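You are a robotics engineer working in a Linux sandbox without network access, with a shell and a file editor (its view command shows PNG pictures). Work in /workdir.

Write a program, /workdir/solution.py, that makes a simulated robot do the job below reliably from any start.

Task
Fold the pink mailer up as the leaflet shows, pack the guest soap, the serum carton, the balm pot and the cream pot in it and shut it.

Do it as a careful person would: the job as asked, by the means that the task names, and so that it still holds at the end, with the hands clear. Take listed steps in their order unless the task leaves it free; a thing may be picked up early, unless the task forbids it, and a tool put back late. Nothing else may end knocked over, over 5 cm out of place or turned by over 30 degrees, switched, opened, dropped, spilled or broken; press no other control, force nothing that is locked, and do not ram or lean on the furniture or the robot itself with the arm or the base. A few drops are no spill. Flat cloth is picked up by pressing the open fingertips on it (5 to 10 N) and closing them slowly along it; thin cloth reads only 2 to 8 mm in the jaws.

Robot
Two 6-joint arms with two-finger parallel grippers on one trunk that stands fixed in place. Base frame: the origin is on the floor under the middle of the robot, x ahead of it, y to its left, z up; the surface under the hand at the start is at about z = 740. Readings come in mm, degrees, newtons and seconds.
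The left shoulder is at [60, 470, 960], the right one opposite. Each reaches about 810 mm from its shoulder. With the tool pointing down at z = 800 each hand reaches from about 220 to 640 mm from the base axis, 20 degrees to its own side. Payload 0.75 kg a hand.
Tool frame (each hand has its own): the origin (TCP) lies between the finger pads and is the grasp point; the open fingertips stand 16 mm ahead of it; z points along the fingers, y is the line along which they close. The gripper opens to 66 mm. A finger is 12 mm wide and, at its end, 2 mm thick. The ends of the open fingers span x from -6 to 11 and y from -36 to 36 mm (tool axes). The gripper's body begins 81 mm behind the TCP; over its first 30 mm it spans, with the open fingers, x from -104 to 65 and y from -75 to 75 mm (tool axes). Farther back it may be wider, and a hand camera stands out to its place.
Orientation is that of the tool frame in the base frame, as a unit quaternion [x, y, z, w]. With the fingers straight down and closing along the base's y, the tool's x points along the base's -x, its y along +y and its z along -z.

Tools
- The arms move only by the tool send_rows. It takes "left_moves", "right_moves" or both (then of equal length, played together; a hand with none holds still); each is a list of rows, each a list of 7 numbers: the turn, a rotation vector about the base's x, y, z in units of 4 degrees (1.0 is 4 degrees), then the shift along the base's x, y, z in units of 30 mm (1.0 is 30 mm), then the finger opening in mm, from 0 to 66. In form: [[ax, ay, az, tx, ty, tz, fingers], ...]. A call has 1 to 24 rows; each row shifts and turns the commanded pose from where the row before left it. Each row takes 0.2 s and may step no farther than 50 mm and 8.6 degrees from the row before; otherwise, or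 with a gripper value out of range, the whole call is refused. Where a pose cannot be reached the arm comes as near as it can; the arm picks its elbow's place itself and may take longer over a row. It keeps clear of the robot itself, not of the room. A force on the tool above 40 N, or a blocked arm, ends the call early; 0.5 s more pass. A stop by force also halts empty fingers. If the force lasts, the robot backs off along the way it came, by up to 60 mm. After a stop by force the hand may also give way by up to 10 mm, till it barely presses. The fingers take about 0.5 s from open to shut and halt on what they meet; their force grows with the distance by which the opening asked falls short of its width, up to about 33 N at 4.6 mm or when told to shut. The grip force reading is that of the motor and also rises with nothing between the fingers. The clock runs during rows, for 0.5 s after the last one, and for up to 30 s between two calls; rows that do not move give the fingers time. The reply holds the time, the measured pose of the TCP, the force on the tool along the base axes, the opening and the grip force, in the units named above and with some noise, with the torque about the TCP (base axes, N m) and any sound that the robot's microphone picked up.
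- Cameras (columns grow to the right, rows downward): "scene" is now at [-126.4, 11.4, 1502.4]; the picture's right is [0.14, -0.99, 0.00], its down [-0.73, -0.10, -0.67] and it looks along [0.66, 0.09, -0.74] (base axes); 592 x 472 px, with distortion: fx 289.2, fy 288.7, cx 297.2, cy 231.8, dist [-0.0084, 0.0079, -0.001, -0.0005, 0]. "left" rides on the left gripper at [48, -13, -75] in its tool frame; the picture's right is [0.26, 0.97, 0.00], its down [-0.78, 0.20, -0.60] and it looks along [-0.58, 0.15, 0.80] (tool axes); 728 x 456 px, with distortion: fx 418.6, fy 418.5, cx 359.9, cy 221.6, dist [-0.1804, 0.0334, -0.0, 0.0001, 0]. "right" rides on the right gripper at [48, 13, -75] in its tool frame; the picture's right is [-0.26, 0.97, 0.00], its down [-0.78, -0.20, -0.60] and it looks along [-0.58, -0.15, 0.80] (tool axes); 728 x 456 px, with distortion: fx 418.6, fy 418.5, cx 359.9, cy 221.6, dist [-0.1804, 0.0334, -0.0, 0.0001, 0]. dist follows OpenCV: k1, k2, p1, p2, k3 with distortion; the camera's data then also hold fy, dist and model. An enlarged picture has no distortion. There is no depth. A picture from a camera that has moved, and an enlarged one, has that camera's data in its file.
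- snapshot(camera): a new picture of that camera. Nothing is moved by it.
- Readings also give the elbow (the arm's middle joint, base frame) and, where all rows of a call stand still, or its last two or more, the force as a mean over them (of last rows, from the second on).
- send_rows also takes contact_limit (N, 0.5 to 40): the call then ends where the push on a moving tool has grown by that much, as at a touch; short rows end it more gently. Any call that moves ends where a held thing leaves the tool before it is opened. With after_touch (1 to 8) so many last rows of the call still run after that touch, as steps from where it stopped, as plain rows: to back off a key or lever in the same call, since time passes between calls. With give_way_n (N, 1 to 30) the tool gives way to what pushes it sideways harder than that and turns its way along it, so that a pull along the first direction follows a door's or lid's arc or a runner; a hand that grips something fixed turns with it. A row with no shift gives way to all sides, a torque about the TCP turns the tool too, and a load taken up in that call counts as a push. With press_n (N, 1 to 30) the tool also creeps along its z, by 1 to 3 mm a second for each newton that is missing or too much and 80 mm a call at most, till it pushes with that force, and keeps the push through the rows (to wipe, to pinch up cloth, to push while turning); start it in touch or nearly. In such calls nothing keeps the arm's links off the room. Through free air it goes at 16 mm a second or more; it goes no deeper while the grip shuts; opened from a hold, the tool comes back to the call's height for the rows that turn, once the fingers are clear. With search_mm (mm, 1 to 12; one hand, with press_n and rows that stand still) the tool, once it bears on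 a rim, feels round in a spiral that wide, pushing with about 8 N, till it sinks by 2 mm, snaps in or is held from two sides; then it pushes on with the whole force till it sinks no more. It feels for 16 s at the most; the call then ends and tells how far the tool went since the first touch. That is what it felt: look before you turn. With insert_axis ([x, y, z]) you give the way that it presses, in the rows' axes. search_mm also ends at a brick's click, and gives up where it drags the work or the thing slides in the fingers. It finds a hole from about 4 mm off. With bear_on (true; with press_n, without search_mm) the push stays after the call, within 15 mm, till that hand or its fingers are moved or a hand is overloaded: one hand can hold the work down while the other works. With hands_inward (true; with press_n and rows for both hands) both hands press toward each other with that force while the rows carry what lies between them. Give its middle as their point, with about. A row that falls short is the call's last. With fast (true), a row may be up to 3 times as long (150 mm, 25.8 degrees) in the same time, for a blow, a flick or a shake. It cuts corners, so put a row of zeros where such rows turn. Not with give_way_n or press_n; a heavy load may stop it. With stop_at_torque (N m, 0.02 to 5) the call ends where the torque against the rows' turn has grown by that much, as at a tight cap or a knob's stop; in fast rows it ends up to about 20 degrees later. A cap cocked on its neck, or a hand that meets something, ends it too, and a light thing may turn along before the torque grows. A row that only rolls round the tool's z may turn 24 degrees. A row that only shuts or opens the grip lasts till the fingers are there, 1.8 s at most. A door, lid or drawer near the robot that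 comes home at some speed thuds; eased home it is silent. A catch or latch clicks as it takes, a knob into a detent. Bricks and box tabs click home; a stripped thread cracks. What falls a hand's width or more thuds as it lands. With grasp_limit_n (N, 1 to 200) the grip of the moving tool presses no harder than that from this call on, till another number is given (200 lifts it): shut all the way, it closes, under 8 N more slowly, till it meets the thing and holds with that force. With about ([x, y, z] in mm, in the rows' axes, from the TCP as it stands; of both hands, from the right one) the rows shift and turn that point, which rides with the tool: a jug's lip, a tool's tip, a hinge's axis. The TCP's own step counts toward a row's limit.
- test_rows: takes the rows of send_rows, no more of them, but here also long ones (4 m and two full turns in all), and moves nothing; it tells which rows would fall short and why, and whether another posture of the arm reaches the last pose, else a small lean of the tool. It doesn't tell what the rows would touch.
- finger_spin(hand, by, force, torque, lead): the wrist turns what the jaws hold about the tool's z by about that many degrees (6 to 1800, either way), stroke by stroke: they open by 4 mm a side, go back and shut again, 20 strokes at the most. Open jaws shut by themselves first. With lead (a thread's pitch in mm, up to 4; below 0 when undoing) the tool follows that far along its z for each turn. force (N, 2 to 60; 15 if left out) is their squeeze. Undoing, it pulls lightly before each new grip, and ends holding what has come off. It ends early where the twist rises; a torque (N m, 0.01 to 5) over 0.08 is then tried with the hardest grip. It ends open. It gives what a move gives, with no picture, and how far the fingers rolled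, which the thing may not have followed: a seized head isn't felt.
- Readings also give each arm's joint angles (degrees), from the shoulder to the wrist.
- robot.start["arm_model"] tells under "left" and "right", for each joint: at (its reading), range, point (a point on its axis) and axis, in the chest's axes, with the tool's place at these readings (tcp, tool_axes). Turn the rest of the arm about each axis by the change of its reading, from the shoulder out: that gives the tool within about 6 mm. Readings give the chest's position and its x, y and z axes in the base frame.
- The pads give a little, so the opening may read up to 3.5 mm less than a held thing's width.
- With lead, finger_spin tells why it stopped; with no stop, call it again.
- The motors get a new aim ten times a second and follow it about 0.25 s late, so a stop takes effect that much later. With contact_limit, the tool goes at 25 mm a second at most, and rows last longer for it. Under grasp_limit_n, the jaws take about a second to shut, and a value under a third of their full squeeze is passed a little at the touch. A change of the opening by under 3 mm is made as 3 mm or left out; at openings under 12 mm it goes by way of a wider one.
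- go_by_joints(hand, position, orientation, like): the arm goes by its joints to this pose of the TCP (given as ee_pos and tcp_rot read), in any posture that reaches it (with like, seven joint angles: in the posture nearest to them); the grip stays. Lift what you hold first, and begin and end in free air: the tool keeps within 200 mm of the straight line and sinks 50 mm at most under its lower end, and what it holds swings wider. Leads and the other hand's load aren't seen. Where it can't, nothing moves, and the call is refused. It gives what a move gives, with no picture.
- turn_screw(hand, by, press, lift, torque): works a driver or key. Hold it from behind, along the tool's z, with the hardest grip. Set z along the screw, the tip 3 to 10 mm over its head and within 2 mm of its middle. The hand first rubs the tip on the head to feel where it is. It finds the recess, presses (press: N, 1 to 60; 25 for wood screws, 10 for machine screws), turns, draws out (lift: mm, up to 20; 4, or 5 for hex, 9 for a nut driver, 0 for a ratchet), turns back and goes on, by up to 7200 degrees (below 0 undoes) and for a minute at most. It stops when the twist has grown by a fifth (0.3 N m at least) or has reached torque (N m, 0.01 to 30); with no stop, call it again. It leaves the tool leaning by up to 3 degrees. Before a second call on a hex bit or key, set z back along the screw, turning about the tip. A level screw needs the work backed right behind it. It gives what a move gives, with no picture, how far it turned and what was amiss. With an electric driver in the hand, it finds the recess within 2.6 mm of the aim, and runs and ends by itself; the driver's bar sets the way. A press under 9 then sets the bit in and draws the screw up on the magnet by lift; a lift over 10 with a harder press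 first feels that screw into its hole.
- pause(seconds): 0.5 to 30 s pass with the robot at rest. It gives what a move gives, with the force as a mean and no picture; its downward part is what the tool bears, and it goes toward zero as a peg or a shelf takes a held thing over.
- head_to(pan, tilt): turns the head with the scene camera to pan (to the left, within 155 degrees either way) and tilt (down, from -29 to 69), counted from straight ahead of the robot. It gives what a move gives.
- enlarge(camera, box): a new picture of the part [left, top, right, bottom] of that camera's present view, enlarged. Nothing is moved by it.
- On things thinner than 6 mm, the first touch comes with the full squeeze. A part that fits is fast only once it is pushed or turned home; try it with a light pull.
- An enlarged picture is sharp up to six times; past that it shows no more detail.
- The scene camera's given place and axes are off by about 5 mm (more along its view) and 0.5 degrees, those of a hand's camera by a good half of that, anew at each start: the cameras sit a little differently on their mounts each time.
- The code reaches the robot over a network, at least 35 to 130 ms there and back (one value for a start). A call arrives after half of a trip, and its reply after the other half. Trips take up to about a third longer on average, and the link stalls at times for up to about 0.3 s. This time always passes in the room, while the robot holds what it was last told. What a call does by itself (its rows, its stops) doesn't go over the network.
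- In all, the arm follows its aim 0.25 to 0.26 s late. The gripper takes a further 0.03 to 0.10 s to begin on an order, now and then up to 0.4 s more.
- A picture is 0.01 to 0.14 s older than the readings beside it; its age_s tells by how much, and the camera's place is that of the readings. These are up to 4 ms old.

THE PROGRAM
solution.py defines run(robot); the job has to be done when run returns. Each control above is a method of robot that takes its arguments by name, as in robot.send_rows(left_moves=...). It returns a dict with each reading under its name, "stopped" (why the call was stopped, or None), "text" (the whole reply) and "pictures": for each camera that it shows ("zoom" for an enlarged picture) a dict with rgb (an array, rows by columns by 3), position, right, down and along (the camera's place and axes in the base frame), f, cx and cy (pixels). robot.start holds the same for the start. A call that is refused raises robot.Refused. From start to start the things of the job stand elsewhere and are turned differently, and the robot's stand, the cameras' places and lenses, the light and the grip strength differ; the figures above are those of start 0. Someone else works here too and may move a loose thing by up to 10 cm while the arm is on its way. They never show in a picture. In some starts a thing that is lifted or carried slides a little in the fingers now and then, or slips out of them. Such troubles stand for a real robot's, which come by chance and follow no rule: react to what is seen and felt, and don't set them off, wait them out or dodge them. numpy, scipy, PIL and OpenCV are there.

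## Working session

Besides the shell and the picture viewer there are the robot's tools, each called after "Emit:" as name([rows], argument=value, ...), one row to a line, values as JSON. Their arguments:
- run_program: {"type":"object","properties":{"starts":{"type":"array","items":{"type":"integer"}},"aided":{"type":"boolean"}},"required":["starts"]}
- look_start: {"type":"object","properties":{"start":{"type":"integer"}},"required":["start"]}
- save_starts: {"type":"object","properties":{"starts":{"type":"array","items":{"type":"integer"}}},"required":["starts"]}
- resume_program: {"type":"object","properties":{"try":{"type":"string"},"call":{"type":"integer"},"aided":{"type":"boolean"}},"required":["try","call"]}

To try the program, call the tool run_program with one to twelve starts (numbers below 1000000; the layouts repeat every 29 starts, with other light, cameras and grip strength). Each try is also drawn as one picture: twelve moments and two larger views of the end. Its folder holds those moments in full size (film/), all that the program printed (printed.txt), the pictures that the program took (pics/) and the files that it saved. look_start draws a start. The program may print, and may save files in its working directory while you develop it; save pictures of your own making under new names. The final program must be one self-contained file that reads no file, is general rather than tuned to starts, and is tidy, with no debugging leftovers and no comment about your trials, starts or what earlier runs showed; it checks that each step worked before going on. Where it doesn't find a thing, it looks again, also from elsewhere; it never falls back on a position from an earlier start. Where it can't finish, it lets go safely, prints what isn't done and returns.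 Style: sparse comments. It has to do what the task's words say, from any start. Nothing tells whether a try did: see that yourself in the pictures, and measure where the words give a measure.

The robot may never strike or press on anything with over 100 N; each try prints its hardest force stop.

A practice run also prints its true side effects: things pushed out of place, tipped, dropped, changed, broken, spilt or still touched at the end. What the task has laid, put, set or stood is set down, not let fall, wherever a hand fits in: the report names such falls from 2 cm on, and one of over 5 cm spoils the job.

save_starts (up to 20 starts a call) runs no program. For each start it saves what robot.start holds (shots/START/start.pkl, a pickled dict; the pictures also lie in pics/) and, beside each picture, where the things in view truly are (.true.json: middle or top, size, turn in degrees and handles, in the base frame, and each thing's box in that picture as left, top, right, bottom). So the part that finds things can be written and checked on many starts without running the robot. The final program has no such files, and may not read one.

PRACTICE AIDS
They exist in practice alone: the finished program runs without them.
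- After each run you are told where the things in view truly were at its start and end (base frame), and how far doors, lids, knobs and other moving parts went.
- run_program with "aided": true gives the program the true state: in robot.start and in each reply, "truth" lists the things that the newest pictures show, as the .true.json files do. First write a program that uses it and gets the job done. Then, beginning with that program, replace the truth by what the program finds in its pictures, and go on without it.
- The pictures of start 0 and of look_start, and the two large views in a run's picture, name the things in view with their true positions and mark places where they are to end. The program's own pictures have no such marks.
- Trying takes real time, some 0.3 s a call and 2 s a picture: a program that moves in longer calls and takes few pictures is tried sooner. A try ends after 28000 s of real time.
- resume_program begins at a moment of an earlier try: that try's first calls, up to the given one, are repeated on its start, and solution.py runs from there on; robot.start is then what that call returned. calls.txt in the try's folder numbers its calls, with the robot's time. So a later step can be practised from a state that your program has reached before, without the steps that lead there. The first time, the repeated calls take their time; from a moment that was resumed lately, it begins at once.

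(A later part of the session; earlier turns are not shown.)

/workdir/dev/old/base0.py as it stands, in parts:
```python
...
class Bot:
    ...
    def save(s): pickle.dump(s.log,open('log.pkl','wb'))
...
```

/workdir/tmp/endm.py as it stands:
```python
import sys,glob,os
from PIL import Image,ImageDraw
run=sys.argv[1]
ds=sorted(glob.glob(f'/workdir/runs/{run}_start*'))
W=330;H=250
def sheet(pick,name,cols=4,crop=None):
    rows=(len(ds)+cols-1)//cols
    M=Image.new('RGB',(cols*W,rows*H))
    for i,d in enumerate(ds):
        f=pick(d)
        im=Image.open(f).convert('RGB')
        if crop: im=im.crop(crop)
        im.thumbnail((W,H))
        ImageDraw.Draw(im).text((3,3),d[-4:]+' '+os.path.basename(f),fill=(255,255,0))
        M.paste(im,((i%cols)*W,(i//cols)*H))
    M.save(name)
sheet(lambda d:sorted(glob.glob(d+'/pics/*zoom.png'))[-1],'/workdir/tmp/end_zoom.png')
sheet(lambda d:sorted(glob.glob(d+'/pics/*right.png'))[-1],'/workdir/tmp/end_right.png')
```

View /workdir/tmp/end_zoom.png

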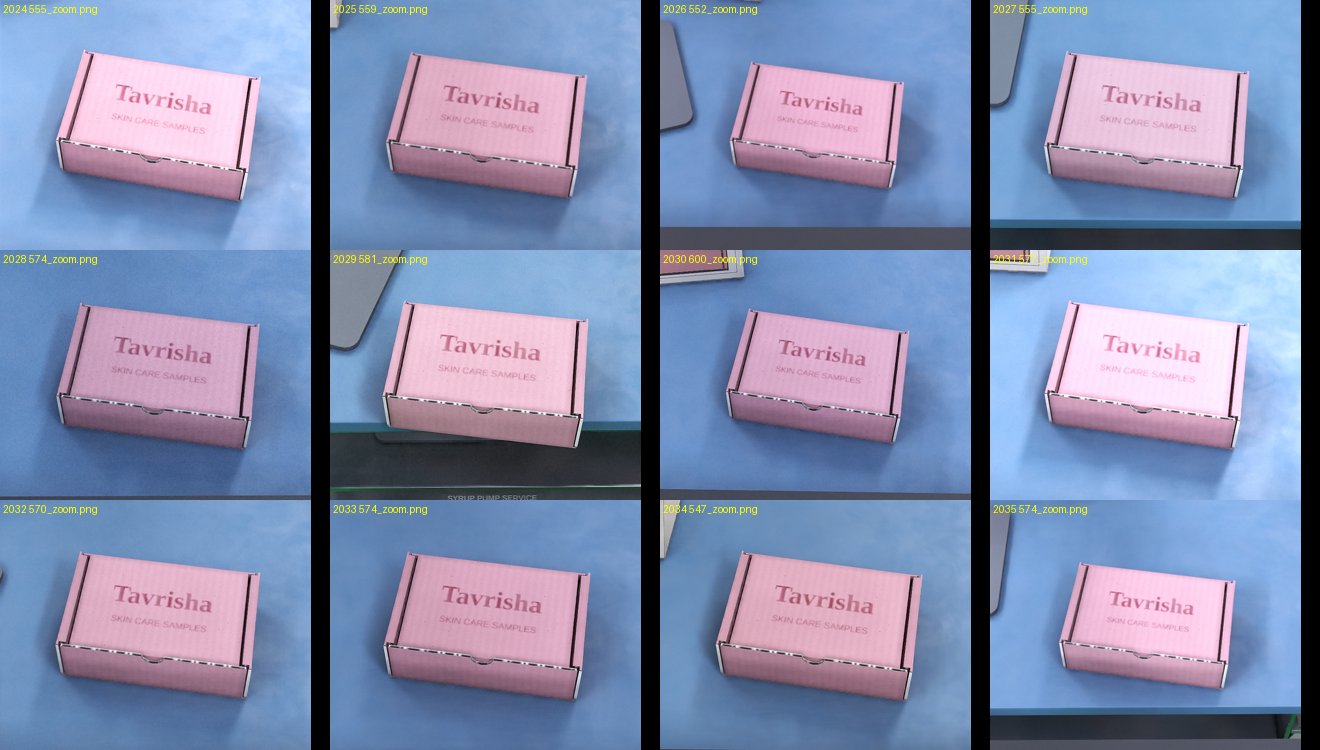

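View /workdir/tmp/end_right.png

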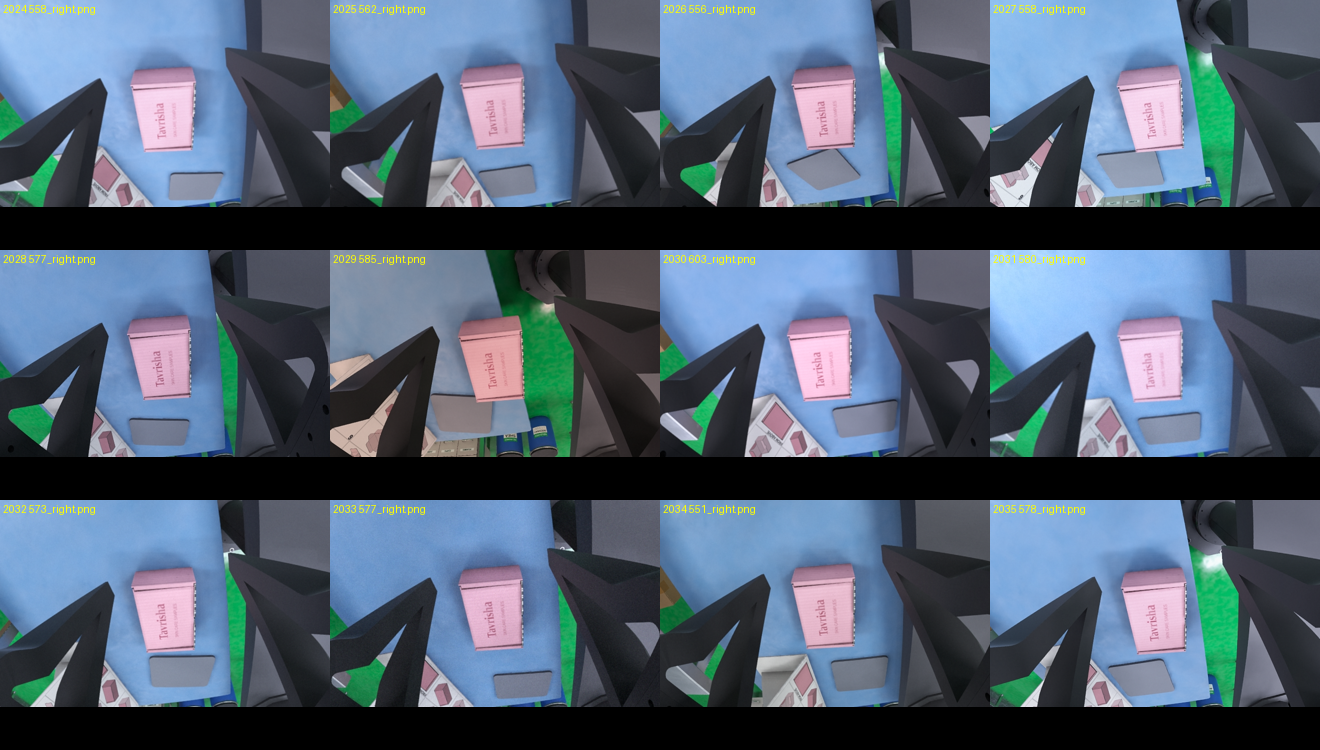

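```bash
cd /workdir; echo; grep -n -i "edge" solution.py | head -30; echo; cat dev/n_plan.py | tail -330
```

```text
414:def panel_edges():
415:    """Points along the panels' edges in the flat blank, their outward normals, their panels and which are creases."""
437:EDGE, NORMAL, OWNER, BENT = panel_edges()
448:    """About 1 on the pink card, -1 on the blue mat and 0 on cut edges and on grey, dark, green or yellow things."""
517:    """Matches the mailer's cut edges to a picture.
534:    def edges(self, x):
535:        """The edge points in view: their flat places, panels, pixels, normals and which show the cut face."""
538:        P, N = np.einsum('nij,nj->ni', R[OWNER], EDGE) + t[OWNER], np.einsum('nij,nj->ni', R[OWNER], NORMAL)
547:        flat = EDGE + np.outer(np.sign(face) * (cut < 0), CARD / 2 * UP) + .4 * NORMAL
558:        """For each edge point: how far off the picture has the edge, and whether it shows or lacks it."""
559:        flat, owner, uv, n, cut = self.edges(x)
580:        """How many edge points of each panel the picture shows, and how many it lacks."""
910:GRIPS = {'tuck edge': ('left', -30, -5, tool((-12, -26), 243)), 'front': ('right', -4, 12, tool((30, 14), 200)),
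1161:        """Sets a fingertip against a flat edge and lifts it by friction, far enough for the crease to keep a bend."""
1188:    def scoop(self, side, at, edge, start, top, tilt, deep, gap, step):
1189:        """Gets the finger under a raised edge; gives the poses that take the panel on to top degrees."""
1190:        below = min(deep, (edge * sind(start) - 1) / cosd(tilt(start)))
1191:        before = at(start, edge + 10, tilt(start), deep=below - 3, gap=gap)
1197:            lift = np.clip(load, 0, 1) * CREASE / (edge - deep / 2)
1199:                return at(a, edge, tilt(a), lift=lift, deep=min(deep, below + edge * sind(a - start) / 2), gap=gap)
1200:            return at(a, edge - deep, tilt(a), lift=lift, gap=gap)
1653:            self.hold('tuck edge')
1821:        """Whether the things are hidden, the front wall's edge shows before the tuck and nothing stands out."""

    def clear(self, side):
        """Draws a hand out along its fingers and away to its own side; what it carries is put back."""
        body, arm = self.body, self.body.arms[side]
        carrying = side == 'left' and body.laden and arm.gap > 14
        body.laden &= side != 'left'
        free = arm.goal.but(gap=0 if carrying else min(66, arm.gap + 25), force=0 * UP)
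        out = free.but(-45 * free.R[:, 2])
        x, y, z = self.local(out.p)
        if z < 260:
            body.go({side: [free] * 3 + [out]}, step=12)
            body.go({side: self.overhead(out) if abs(x) < 110 and y < 50 else out.but(max(0, 122 - z) * UP)})
            body.go({side: self.outside(side, arm.goal)})
        if carrying:
            *way, home = self.way_back
            body.swing({side: way[0].but(gap=0)})
            body.go({side: [p.but(gap=0) for p in way + [home] * 2] + [home] * 5 + way[::-1]}, step=10)
        body.swing({side: PARK[side]})
        body.play({side: [PARK[side]]}, grasp_limit_n=200)

    def release(self):
        """Takes both hands away, the holding one last."""
        holder, self.grip = self.grip and self.grip[0], None
        for side in sorted(SIDE, key=lambda s: s == holder):
            for _ in range(2):
                with suppress(Stopped):
                    self.clear(side)
                    break
            with suppress(Stopped):
                self.body.home(side, PARK[side])

    def find_again(self):
        try:
            self.locate(*FLAPS)
        except Stopped:
            self.seek(*FLAPS)

    def carry_out(self, stage):
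        for attempt in range(4, -1, -1):
            try:
                if attempt < 4 and self.fit:
                    self.find_again()
                return stage()
            except Stopped as e:
                note('STOPPED', e)
                if not attempt:
                    raise
                self.release()

    def prepare(self):
        """Brings the blank to where the hand cameras see it well, and calibrates arms and head on it."""
        for side in SIDE:
            self.body.home(side, PARK[side])
        self.eye = Eye(self.body)
        self.seek()
        for _ in range(3):
            self.bring(WORK, 25)
            self.body.swing(PARK)
            self.locate()
            before, place = self.place, calibrate(self.body, self.place)
            self.locate()
            if place is not None and np.abs(self.place - before).max() < 3 and self.eye.align(place):
                self.place = place
                return ck(self, 'cal')
        raise Failed('the arms cannot be calibrated')

    def raise_walls(self):
        def flick_back():
            self.hold('tuck edge')
            self.flick('right', self.lifter('back', 97, 0, skew=.35), 157.5, 7, 1.8, (1, 3, 6, 10, 14, 19, 24, 29))
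            self.expect({'back': 3}, 'lid')

        def flick_front():
            self.hold('front')
            self.flick('left', self.lifter('front', -22, 0), 57.8, 12, 4.8, (2, 4, 8, 12, 17, 23, 30))
            self.expect({'front': 8})

        def fold_front():
            self.hold('front')
            self.fold_front(163)
            self.creased.add('front')
            self.expect({'front': 87, 'left front ear': -34, 'right front ear': -34})

        def fold_back():
            self.hold('back')
            self.fold_back(157)
            self.creased.add('back')
            self.expect({'back': 85, 'lid': 1, 'left back ear': -22, 'right back ear': -22})

        if not self.creased:
            self.bring(WORK, 7)
        insist('the back wall does not lift', lambda: self.on('tuck', 0, 275)[0][2] > 8, flick_back, 5)
        insist('the front wall does not lift', lambda: self.angles['front'] > 5, flick_front, 5)
        for wall, attempt in (('front', fold_front), ('back', fold_back)):
            insist('the %s wall does not stand' % wall,
                   lambda: wall in self.creased and self.angles[wall] > 60, attempt, 2)
            ck(self, wall)

    def stand_wall(self, wall, angle):
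        for more in (0, 3):
            if self.angles[wall] < angle - 3:
                self.hold('right ears')
                self.stand(wall, angle + more)
                self.expect({wall: angle})
        if self.angles[wall] < angle - 10:
            raise Failed('the %s wall does not stand' % wall)

    def turn_ear_in(self, side, wall):
        ear = '%s %s ear' % (side, wall)

        def attempt():
            if self.angles[wall] < 71:
                self.stand_wall(wall, 78)
            if wall == 'back' and self.angles[wall] > 85:
                self.hold('left')
                self.lay_back(82)
                self.expect({wall: 80})
            self.hold('left' if side == 'left' else 'right ears')
            self.fold_ear(side, wall, 163)
            self.expect({ear: 85, wall: 68})

        insist('the %s does not stay in' % ear, lambda: self.angles[ear] > 70, attempt)

    def turn_ears_in(self):
        self.bring(SQUARE, 15)
        for side, wall in product(SIDE, ('back', 'front')):
            self.turn_ear_in(side, wall)
        for wall in ('front', 'back'):
            self.stand_wall(wall, 89)
        ck(self, 'ears')

    def build_side(self, side):
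        outer, top, inner = parts = [side + ' ' + part for part in ('outer', 'top', 'inner')]
        ears, stood = [side + ' front ear', side + ' back ear'], []

        def flick():
            self.hold(side)
            self.flick(side, self.lifter(inner, 0, 90), 56.2, 12, 3, (2, 4, 8, 12, 17, 23, 30, 38, 45, 52))
            self.expect({inner: 11}, outer)

        def raise_outer():
            insist('the %s side does not lift' % side,
                   lambda: self.on(inner, -SIDE[side] * 214.4, 0)[0][2] > 8, flick, 8)
            self.hold(side)
            self.raise_side(side)
            self.expect({outer: 44}, inner, *ears)
            ck(self, side + '_raised')

        def lock():
            self.site = ROLL[side]
            self.angles.update(dict.fromkeys(ears, 90.0))
            self.fixed.update(ears)
            self.shift(OTHER[side], self.site)
            clicks = self.body.clicks
            self.roll_side(side)
            self.lock_side(side)
            self.expect({outer: 44}, top, inner, 'front', 'back')  # unless the tabs hold it upright
            stood.append(self.angles[outer] > 82)
            if stood[-1] and (self.body.clicks >= clicks + 2 or sum(stood) > 1):
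                self.angles.update(dict.fromkeys(parts, 90.0))
                self.fixed.update(parts)

        insist('the %s side does not stand' % side, lambda: self.angles[outer] > 30, raise_outer, 2)
        insist('the tabs of the %s side do not lock' % side, lambda: outer in self.fixed, lock, 4)
        ck(self, side)

    def build_sides(self):
        self.build_side('left')
        self.bring(ACROSS, 20)
        self.build_side('right')
        self.angles.update(front=90.0, back=89.0)
        self.fixed.update(('front', 'back'))

    def turn_wing_in(self, side, work):
        def attempt():
            self.hold(side + work)
            self.fold_wing(side)
            self.expect({side + ' wing': 95}, 'lid')

        insist('the %s wing does not stay in' % side, lambda: self.angles[side + ' wing'] > 86, attempt)

    def turn_wings_in(self):
        self.bring(PACK, 15)
        for side in ('right', 'left'):
            self.turn_wing_in(side, ' wing')
        self.let_go()
        ck(self, 'wings')

    def look_across(self, side, x, y):
        """A hand's view from above x, y toward the other side."""
        pose = Pose((x, y, 1015), tool((0, 0), 90 * SIDE[side]), 66)
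        parked = Pose(PARK[side].p, pose.R, 66)
        self.body.swing({side: parked})
        self.body.go({side: pose}, rest=1)
        view = self.hand_view(side)
        self.body.go({side: parked})
        return view

    def views(self):
        yield self.eye.view(ZONES[0], 0)
        yield self.fit.view
        yield self.eye.view(ZONES[1], 0)
        for side, y in (*product(['left'], (540, 440, 340, 240, 150, 70)), ('right', -340), ('right', -230)):
            yield self.look_across(side, 370, y)

    def survey(self, names):
        """Where these things stand; what the head does not see is sought with the hands."""
        places = dict.fromkeys(names)
        for view in self.views():
            places = {name: spot(view, name, self.place) if place is None else place for name, place in places.items()}
            if all(place is not None for place in places.values()):
                break
        return {name: place for name, place in places.items() if place is not None}

    def unpacked(self):
        """What is still to be packed. A thing that has fallen in is taken up again, if the fingers can get it."""
        self.body.swing(PARK)
        self.locate('lid', 'left wing', 'right wing')
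        items(self)
        self.stowed = {name for name in self.stowed if in_box(self.fit.view, name, self.place, SLOTS[name][0])}
        self.stowed |= {name for name in ITEMS if self.tries[name] > 3 and in_box(self.fit.view, name, self.place)}
        return [name for name in ITEMS if name not in self.stowed]

    def pack(self):
        while todo := self.unpacked():
            hopeful = [name for name in todo if self.tries[name] < 6]
            if not hopeful:
                raise Failed('not in the box: ' + ', '.join(todo))
            places = self.survey(hopeful)
            self.surveyed(places)
            self.tries.update(2 * [name for name in hopeful if name not in places])
            while places and all(self.tries[name] < 6 for name in places):
                room = {name: min(self.grasp(name, places)[1], 3) for name in places}
                name = max(places, key=lambda n: (places[n][3] != BOARD, room[n]))
                x = self.local(np.r_[places[name][:2], TABLE])[0]
                self.tries[name] += 1
                if room[name] < 0 and -175 < x < -92 and not self.away_from(PACK, 25):
                    self.push_aside()
                elif self.take(name, places):
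                    self.put(name)
                    del places[name]
        ck(self, 'packed')

    def looks_shut(self):
        """Whether the things are hidden, the front wall's edge shows before the tuck and nothing stands out."""
        self.body.swing(PARK)
        angles, sure = dict.fromkeys(FLAPS, 90.0), dict.fromkeys(FLAPS, 0)
        fit = Fit(self.eye.view(corners(self.place, angles), 50), self.place, angles)
        fit.search(6, 40)
        found, place = fit.follow(sure, 0), fit.x[6:9]
        shown, lacking = np.array(fit.tally(fit.x))[:, NAMES.index('front')]
        note('shut?', found, shown, lacking, fit.x[6:9], true_angles(LAST['r']).get('lid')); keep(overlay(fit), 'shut')
        if not found or shown < 2 * lacking or any(in_box(fit.view, name, place) for name in ITEMS):
            return False
        fit = Fit(self.look_across('right', np.clip(place[0] - 50, 280, 400), place[1] - 215), place, angles)
        found = fit.follow(sure, 0)
        shown, lacking = np.sum(fit.tally(fit.x, 4), 1)
        note('side?', found, shown, lacking, fit.x[6:9]); keep(overlay(fit), 'side')
        if not found or lacking > .15 * shown:
            return False
        self.place, self.angles = place, angles
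        return True

    def press_lid(self):
        """Presses the lid home; tells whether it lies level with the walls."""
        proud = self.bear({'left': self.tip((0, -36, 61), tool((-12, -10), 135))}, 18)['left'][2]
        note('proud', proud, hands(self))
        self.withdraw('left')
        return proud < 5

    def find_sprung_lid(self):
        view = self.eye.view(corners(self.place, self.angles), 60)
        fits = [Fit(view, self.place, {**self.angles, 'lid': lid, 'tuck': tuck})
                for lid, tuck in product(range(10, 91, 8), (30, 50, 70))]
        for fit in fits:
            fit.search(21, 70)
            fit.refine(np.r_[np.zeros(6), 15, 15, 6, 0, [10 * (name in ('lid', 'tuck')) for name in FLAPS]],
                       (12, 8, 5, 3, 2))
        best = max(fits, key=lambda fit: fit.score(fit.x)).x
        self.place, self.angles = best[6:9], dict(zip(FLAPS, best[10:]))
        if self.angles['lid'] > 70:
            raise Failed('the lid is stuck')

    def tuck_lid_in(self):
        if self.angles['lid'] > 12:
            self.find_sprung_lid()
        else:
            self.locate('lid', 'tuck', 'left wing', 'right wing')
            for side in ('right', 'left'):
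                self.turn_wing_in(side, ', packed')
        self.bring(PACK, 25)
        self.let_go()
        self.back_up()
        self.confirm()
        insist('the tuck does not stay bent', lambda: self.angles['tuck'] > 30, self.crease_tuck)
        ck(self, 'tuck')
        self.close_lid()
        self.body.go({'right': self.goal('right').but(frame(self.place)[0] @ vec(170, 20, 40))})

    def shut(self):
        for _ in range(4):
            if not self.looks_shut():
                self.tuck_lid_in()
            elif self.press_lid() and self.looks_shut():
                return ck(self, 'shut')
        raise Failed('the lid does not stay shut')


def run(robot):
    job = Job(Body(robot))
    stages = [(job.prepare, 'finding the mailer'), (job.raise_walls, 'raising the front and back walls'),
              (job.turn_ears_in, 'turning the ears in'), (job.build_sides, 'rolling and locking the side walls'),
              (job.turn_wings_in, 'turning the wings in'), (job.pack, 'packing'), (job.shut, 'shutting the lid')]
    for i, (stage, _) in enumerate(stages):
        try:
            job.carry_out(stage)
        except Failed as trouble:
            note('FAILED', trouble)
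            job.release()
            print('Gave up: %s. Not done: %s.' % (trouble, ', '.join(what for _, what in stages[i:])))
            return
```

```bash
cd /workdir; cat >> tmp/endm.py <<'E'
def packed(d):
    fs=sorted(glob.glob(d+'/pics/*.png'))
    k=max(i for i,f in enumerate(fs) if f.endswith('left.png'))
    return [f for f in fs[k:] if f.endswith('zoom.png')][0]
sheet(packed,'/workdir/tmp/end_pack.png')
E
python3 tmp/endm.py 108; for d in runs/108_start*; do echo "$d $(ls $d/pics | grep png | awk -F_ '$1>380' | sed 's/.png//; s/_zoom/z/; s/_left/L/; s/_right/R/; s/_scene/S/' | tr '\n' ' ')"; done
```

```text
runs/108_start2024 387z 397z 406z 411z 412z 415L 425z 437L 448z 459L 470z 481L 494z 505z 507z 508z 516z 524z 538z 541R 555z 558R 
runs/108_start2025 387z 397z 406z 416z 420z 421z 426L 438z 449L 459z 468L 477z 488L 501z 513z 515z 516z 522z 531z 544z 547R 559z 562R 
runs/108_start2026 388z 397z 407z 416z 420z 421z 426L 435z 446L 458z 467L 475z 484L 494z 504z 506z 507z 516z 524z 538z 541R 552z 556R 
runs/108_start2027 381z 391z 401z 410z 419z 424z 425z 430L 438z 447L 456z 466L 476z 489L 499z 509z 511z 512z 518z 527z 540z 544R 555z 558R 
runs/108_start2028 396z 398z 410z 420z 429z 439z 443z 444z 449L 458z 468L 476z 489L 499z 511L 519z 527z 529z 530z 538z 546z 560z 563R 574z 577R 
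runs/108_start2029 386z 389z 401z 411z 420z 429z 434z 435z 439L 448z 460L 469z 479L 490z 502L 513z 524z 526z 527z 537z 545z 553z 567z 570R 581z 585R 
runs/108_start2030 386z 388z 404z 406z 417z 427z 437z 447z 451z 452z 455L 467z 479L 491z 505L 517z 528L 540z 550z 552z 553z 562z 571z 584z 588R 600z 603R 
runs/108_start2031 393z 395z 406z 415z 426z 435z 439z 440z 445L 455z 467L 478z 491L 503z 512L 522z 530z 532z 533z 541z 549z 563z 566R 577z 580R 
runs/108_start2032 384z 386z 397z 406z 416z 425z 429z 430z 434L 443z 453L 464z 476L 485z 499L 511z 523z 525z 526z 533z 542z 555z 559R 570z 573R 
runs/108_start2033 382z 384z 394z 404z 413z 423z 427z 428z 431L 441z 453L 462z 478L 487z 501L 515z 526z 528z 529z 537z 546z 559z 563R 574z 577R 
runs/108_start2034 384z 394z 403z 408z 409z 414L 425z 436L 446z 457L 468z 477L 487z 498z 500z 501z 510z 518z 532z 535R 547z 551R 
runs/108_start2035 384z 393z 403z 412z 416z 417z 423L 432z 442L 452z 462L 480z 482z 483z 488L 499z 510L 519z 528z 530z 531z 538z 546z 560z 563R 574z 578R 
```

View /workdir/tmp/end_pack.png

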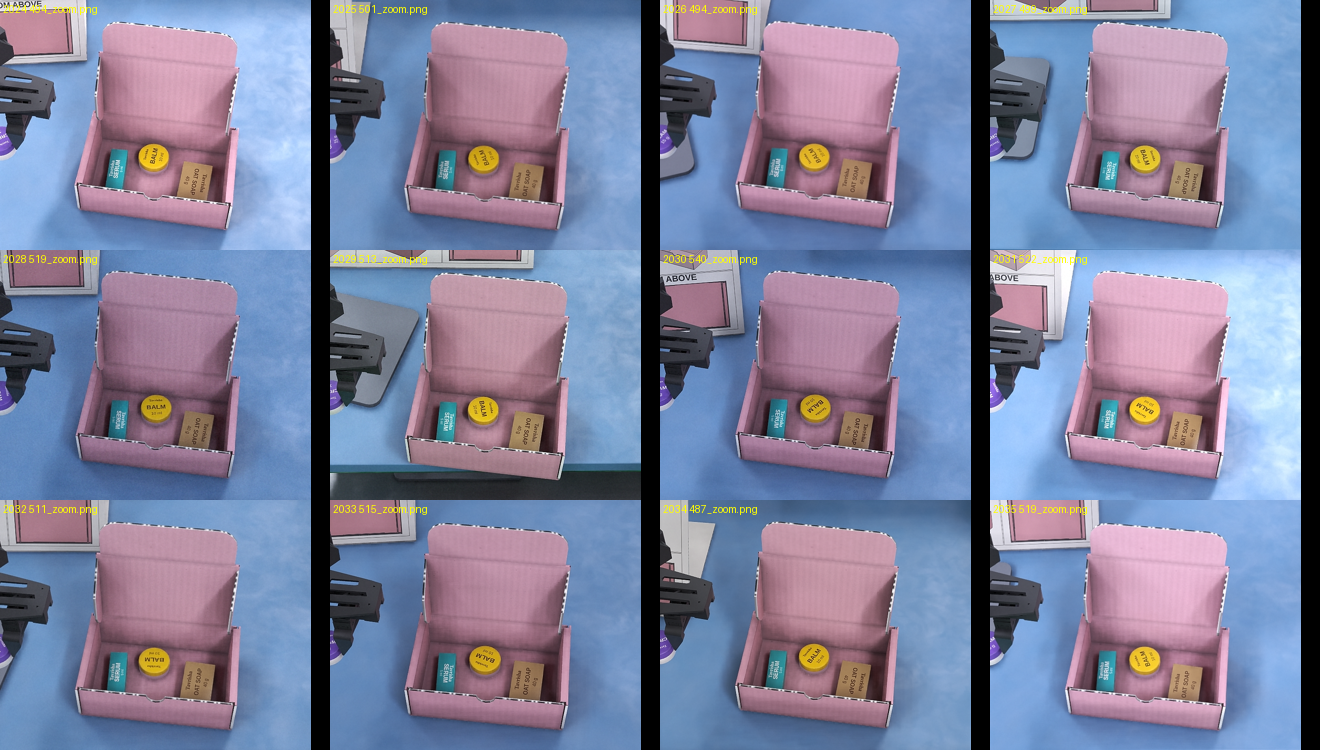

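```bash
cd /workdir; sed -i "s/if f.endswith('zoom.png')\]\[0\]/if f.endswith('zoom.png')][1]/" tmp/endm.py; python3 tmp/endm.py 108; python3 - <<'E'
from PIL import Image,ImageDraw
d='/workdir/runs/108_start2035/pics/'
fs=['452_zoom','462_left','480_zoom','482_zoom','483_zoom','488_left']
M=Image.new('RGB',(1320,700))
for i,f in enumerate(fs):
    im=Image.open(d+f+'.png').convert('RGB'); im.thumbnail((440,350)); ImageDraw.Draw(im).text((3,3),f,fill=(255,255,0)); M.paste(im,((i%3)*440,(i//3)*350))
M.save('/workdir/tmp/m.png')
E
sed -n 410,445p runs/108_start2035/calls.txt | tr '\n' ';'; grep -n "^PACK\|^WORK\|^SQUARE\|^ACROSS\|^ROLL\|PACK" solution.py
```

```text
410 737.3 s send_rows;411 738.7 s send_rows;412 740.7 s send_rows;413 741.7 s send_rows;414 741.7 s snapshot;415 742.8 s send_rows;416 743.8 s send_rows;417 744.7 s send_rows;418 746.1 s send_rows;419 748.9 s send_rows;420 750.6 s send_rows;421 752.6 s send_rows;422 753.3 s send_rows;423 754.1 s send_rows;424 759.5 s send_rows;425 760.4 s send_rows;426 761.2 s send_rows;427 762.0 s go_by_joints;428 763.0 s send_rows;429 763.8 s send_rows;430 764.6 s go_by_joints;431 764.6 s enlarge;432 765.6 s send_rows;433 765.8 s enlarge;434 766.0 s enlarge;435 771.7 s send_rows;436 773.5 s send_rows;437 775.5 s send_rows;438 776.4 s send_rows;439 776.5 s snapshot;440 777.6 s send_rows;441 778.5 s send_rows;442 779.6 s send_rows;443 780.8 s send_rows;444 782.1 s send_rows;445 784.9 s send_rows;900:WORK = vec(385, -110, -120)
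901:SQUARE = vec(360, -135, -90)
902:ACROSS = vec(400, 0, -105)
903:ROLL = {'left': vec(360, -100, -90), 'right': ACROSS}
904:PACK = vec(355, -18, -97)
1763:        self.bring(PACK, 15)
1814:                if room[name] < 0 and -175 < x < -92 and not self.away_from(PACK, 25):
1864:        self.bring(PACK, 25)
```

View /workdir/tmp/end_pack.png

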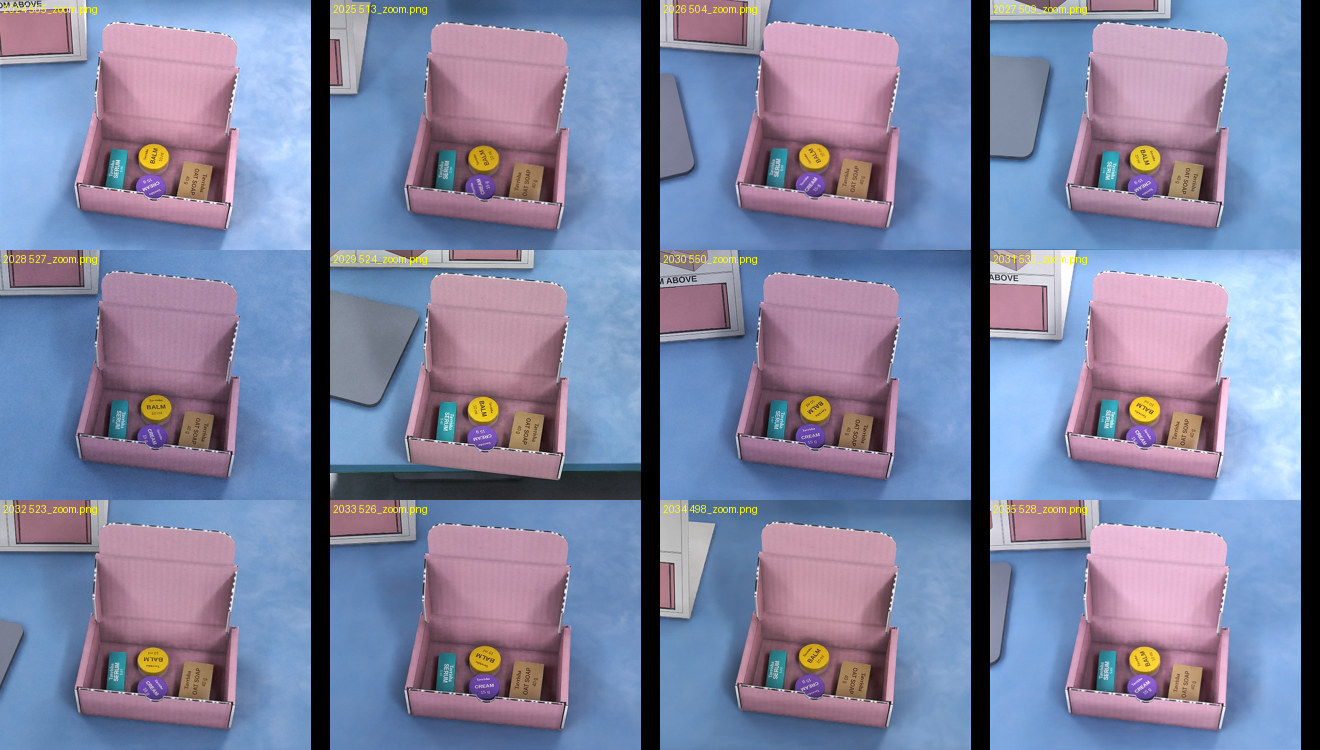

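View /workdir/tmp/m.png

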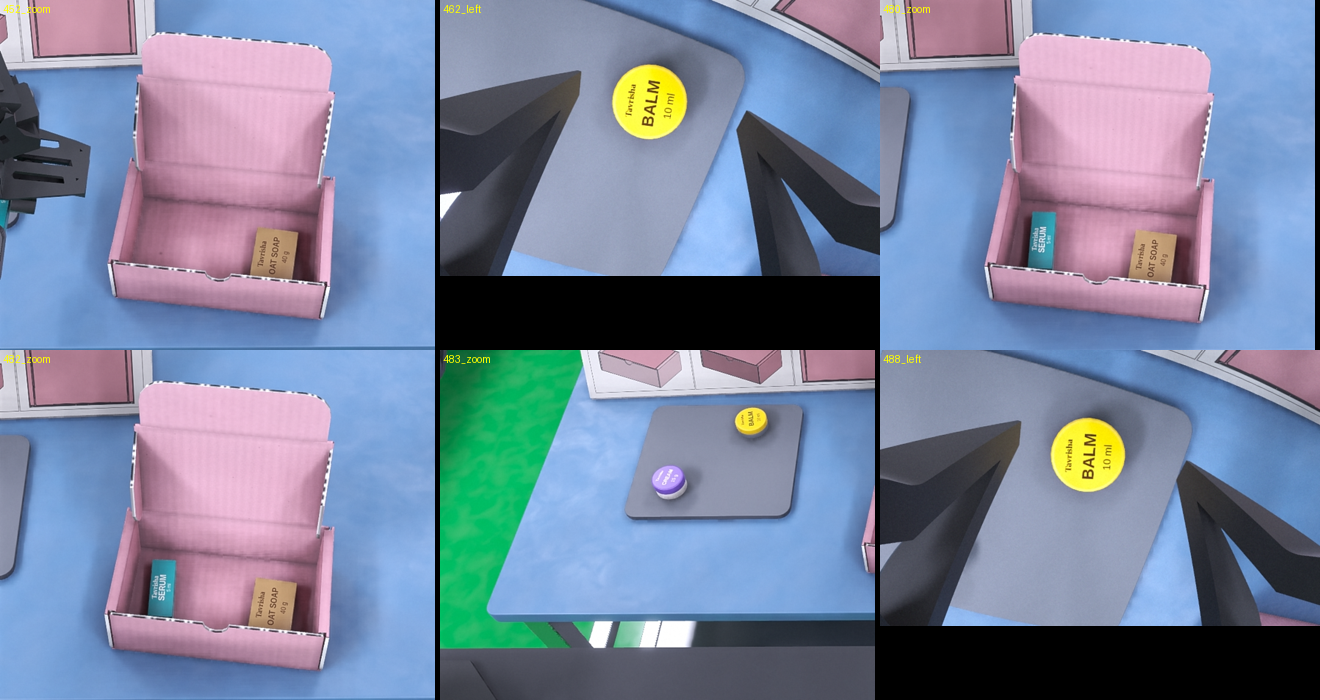

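```bash
cd /workdir; sed -n 440,516p solution.py; grep -n "def push_aside" -A22 solution.py; grep -n "def back_up" -A22 solution.py; grep -n "def tip" -A10 solution.py; grep -n "def withdraw" -A14 solution.py
```

```text
def sample(image, uv):
    u = uv.reshape(len(uv), -1, 2).astype(np.float32)
    got = cv2.remap(image, u[..., 0], u[..., 1], cv2.INTER_LINEAR, borderMode=cv2.BORDER_CONSTANT)
    return got.reshape(uv.shape[:-1] + image.shape[2:])


def tone(rgb):
    """About 1 on the pink card, -1 on the blue mat and 0 on cut edges and on grey, dark, green or yellow things."""
    r, g, b = np.moveaxis(cv2.GaussianBlur(rgb.astype(np.float32), (0, 0), .7), 2, 0)
    p, yellow = (r - g) / (r + g + b + 30), (g - b) / (r + g + b + 30)
    blue = b[(b > 1.1 * r) & (g > 1.06 * r) & (b > g - 3) & (b > 100)]
    if len(blue) and np.percentile(blue, 60) > 240:  # overexposed: only red still tells card from mat
        p += np.clip((g - 215) / 35, 0, 1) * np.interp(r, (235, 250), (-.04, .05))
    card = p[(p > .02) & (b > g - 3) & (r > .85 * b) & (r > 120)]
    mat = p[(b - r > .25 * b) & (g > r) & (b > g) & (b > 100)]
    high = np.percentile(card, 35) if len(card) > 200 else .06
    low = np.percentile(mat, 60) if len(mat) > 200 else -.07
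    lit = np.clip((r / np.percentile(r, 92) - .36) / .14, 0, 1)
    level = np.clip((2 * p - high - low) / (high - low), -1, 1.3 * lit)
    return (level * np.clip(2 - yellow / .02, 0, 1)).astype(np.float32)


def colour_cast(rgb):
    rgb = cv2.GaussianBlur(rgb.astype(np.float32), (0, 0), .8)[::2, ::2] / 255
    high, low = rgb.max(2), rgb.min(2)
    grey = rgb[(high - low < .28 * high) & (high > .15) & (high < .6)]
    return np.median(grey / grey.mean(1)[:, None], 0) if len(grey) > 200 else np.ones(3)


class View:
    """A picture with its lens and the pose of its camera."""

    def __init__(self, picture):
        self.rgb = np.asarray(picture['rgb'])
        self.tone, self.cast = tone(self.rgb), colour_cast(self.rgb)
        self.size = vec(*self.rgb.shape[1::-1])
        self.focal = vec(picture['f'], picture.get('fy', picture['f']))
        self.centre = vec(picture['cx'], picture['cy'])
        self.dist = None if picture.get('dist') is None else np.array(picture['dist'], float)
        self.t = vec(*picture['position'])
        self.R = Rotation.from_matrix(np.stack([picture[k] for k in ('right', 'down', 'along')], 1)).as_matrix()

    def project(self, P, moved=np.zeros(6)):
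        """moved: a further turn of the camera about its own axes, and a shift."""
        V = (P - self.t - moved[3:]) @ self.R @ rv(moved[:3])
        xy = V[..., :2] / np.maximum(V[..., 2:], 5)
        if self.dist is not None:
            k1, k2, p1, p2, k3 = self.dist
            x, y = xy[..., 0], xy[..., 1]
            r = np.minimum(x * x + y * y, 2.5)
            s = 1 + r * (k1 + r * (k2 + r * k3))
            xy = np.stack([x * s + 2 * p1 * x * y + p2 * (r + 2 * x * x),
                           y * s + p1 * (r + 2 * y * y) + 2 * p2 * x * y], -1)
        return self.centre + self.focal * xy

    def ground(self, uv, z):
        """The point at this height that a pixel shows."""
        K = vec((self.focal[0], 0, self.centre[0]), (0, self.focal[1], self.centre[1]), (0, 0, 1))
        ray = self.R @ np.r_[cv2.undistortPoints(vec([uv]), K, self.dist)[0, 0], 1]
        return self.t + ray * (z - self.t[2]) / ray[2]

    def scale(self, P):
        """Pixels to a millimetre at P."""
        return self.focal[0] / ((P - self.t) @ self.R[:, 2])

    def box(self, points, margin):
        """The part of the picture that shows the points and so many millimetres round them."""
        uv = self.project(points)
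        low, high = uv.min(0), uv.max(0)
        part = ((high - low + 2 * margin * self.scale(points.mean(0))) / self.size).max()
        half = np.clip(part, 1 / 6, 1) * self.size / 2
        low = np.clip((low + high) / 2 - half, 0, self.size - 2 * half)
        return [*low, *(low + 2 * half)]


class Fit:
1578:    def push_aside(self):
1579-        """Pushes the box away from a thing that has fallen beside its left end."""
1580-        before, after = (self.tip((x, -8, 50), tool((-40, 0), 180), 60) for x in (-112, -52))
1581-        self.body.swing({'left': Pose(HUB, before.R, 60)})
1582-        self.body.go({'left': before}, rest=1)
1583-        self.body.go({'left': after}, step=7, rest=1)
1584-        self.body.go({'left': [before, Pose(HUB, before.R, 60)]})
1585-        self.place = self.place + 44 * unit(after.p - before.p)
1586-        self.locate()
1587-    def clear(self, side):
1588-        """Draws a hand out along its fingers and away to its own side; what it carries is put back."""
1589-        body, arm = self.body, self.body.arms[side]
1590-        carrying = side == 'left' and body.laden and arm.gap > 14
1591-        body.laden &= side != 'left'
1592-        free = arm.goal.but(gap=0 if carrying else min(66, arm.gap + 25), force=0 * UP)
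1593-        out = free.but(-45 * free.R[:, 2])
1594-        x, y, z = self.local(out.p)
1595-        if z < 260:
1596-            body.go({side: [free] * 3 + [out]}, step=12)
1597-            body.go({side: self.overhead(out) if abs(x) < 110 and y < 50 else out.but(max(0, 122 - z) * UP)})
1598-            body.go({side: self.outside(side, arm.goal)})
1599-        if carrying:
1600-            *way, home = self.way_back
1388:    def back_up(self):
1389-        """Sets the right hand's fingertips behind the back wall, so that the box cannot slide away."""
1390-        M = frame(self.place)[0]
1391-        stop = self.against('back', 15, 94, tool((50, 35), 114), 0)
1392-        self.body.swing({'right': self.station('right').but(M @ vec(40, 0, 40))})
1393-        self.body.swing({'right': stop.but(M @ vec(170, 12, 40))})
1394-        self.body.go({'right': [stop.but(M @ vec(40, 12, 5)), stop.but(M @ vec(0, 8, 0))]}, rest=1)
1395-        self.body.settle('right', within=1.5)
1396-        self.body.go({'right': stop}, step=3)
1397-
1398-    def crease_tuck(self, top=85):
1399-        """Takes the tuck by its corner and turns it forward."""
1400-        body, start = self.body, self.angles['tuck']
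1401-
1402-        def pose(a, gap, back=0):
1403-            P, A = self.on('tuck', -50, 250, tuck=a)
1404-            way = sind(18) * A[:, 0] - cosd(18) * A[:, 1]
1405-            return self.tip(P - back * way, aim(way, -A[:, 2]), gap)
1406-
1407-        self.travel({'left': pose(start, 44, 45)}, 230)
1408-        body.go({'left': pose(start, 44)}, rest=1)
1409-        body.play({'left': [pose(start, 0)] * 6})
1410-        load = frame(self.place)[0] @ vec(0, 2.5, -3)
401:def tip_pose(place, p, R, gap=0.0, finger=0, force=(0, 0, 0)):
402-    """The pose that puts a fingertip (-1, 1: by the tool's y; 0: between them) at p of the mailer's frame."""
403-    M, origin = frame(place)
404-    return Pose(origin + M @ (vec(*p) - R @ vec(0, finger * (gap / 2 + .5), 16.5)), M @ R, gap, M @ vec(*force))
405-
406-
407-# ---------------------------------------------------------------- seeing
408-
409-NAMES = list(PANELS)
410-FLAPS = NAMES[1:]
411-ZONES = [np.array([(x, y, TABLE) for x in (200, 610) for y in ys]) for ys in ((80, 520), (-250, 200))]
--
1000:    def tip(self, p, R, gap=0.0, finger=0, force=(0, 0, 0)):
1001-        return tip_pose(self.place, p, R, gap, finger, force)
1002-
1003-    def goal(self, side):
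1004-        return self.body.arms[side].goal
1005-
1006-    def travel(self, poses, height=110):
1007-        """Takes the hands up, across and to straight above the poses."""
1008-        def raised(p):
1009-            return p.but(max(0, TABLE + height - p.p[2]) * UP, force=0 * UP)
1010-        low = {s: raised(self.goal(s)) for s in poses if self.goal(s).p[2] < TABLE + height - 5}
1136:    def withdraw(self, *sides):
1137-        """Takes hands up from the mailer and along the front wall to their own sides."""
1138-        free = {s: self.goal(s).but(force=0 * UP) for s in sides}
1139-        self.body.go({s: [p, p.but(frame(self.place)[0] @ vec(0, -10, 35)), self.overhead(p)] for s, p in free.items()})
1140-        self.body.swing({s: self.station(s) for s in sides})
1141-
1142-    def brace(self, side, force):
1143-        """The holding hand's pose, pushing back against a force of the other hand."""
1144-        held = self.goal(side)
1145-        return held.but(force=held.force[2] * UP - .6 * force * vec(1, 1, 0))
1146-
1147-    def lifter(self, panel, along, camera, lean=(0, 0), skew=0.0):
1148-        """Makes poses for a finger on the outside of a wall, by angle and distance from its crease."""
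1149-        out = vec(*PANELS[panel][2], 0)
1150-        axis = np.abs(np.cross(UP, out))
```

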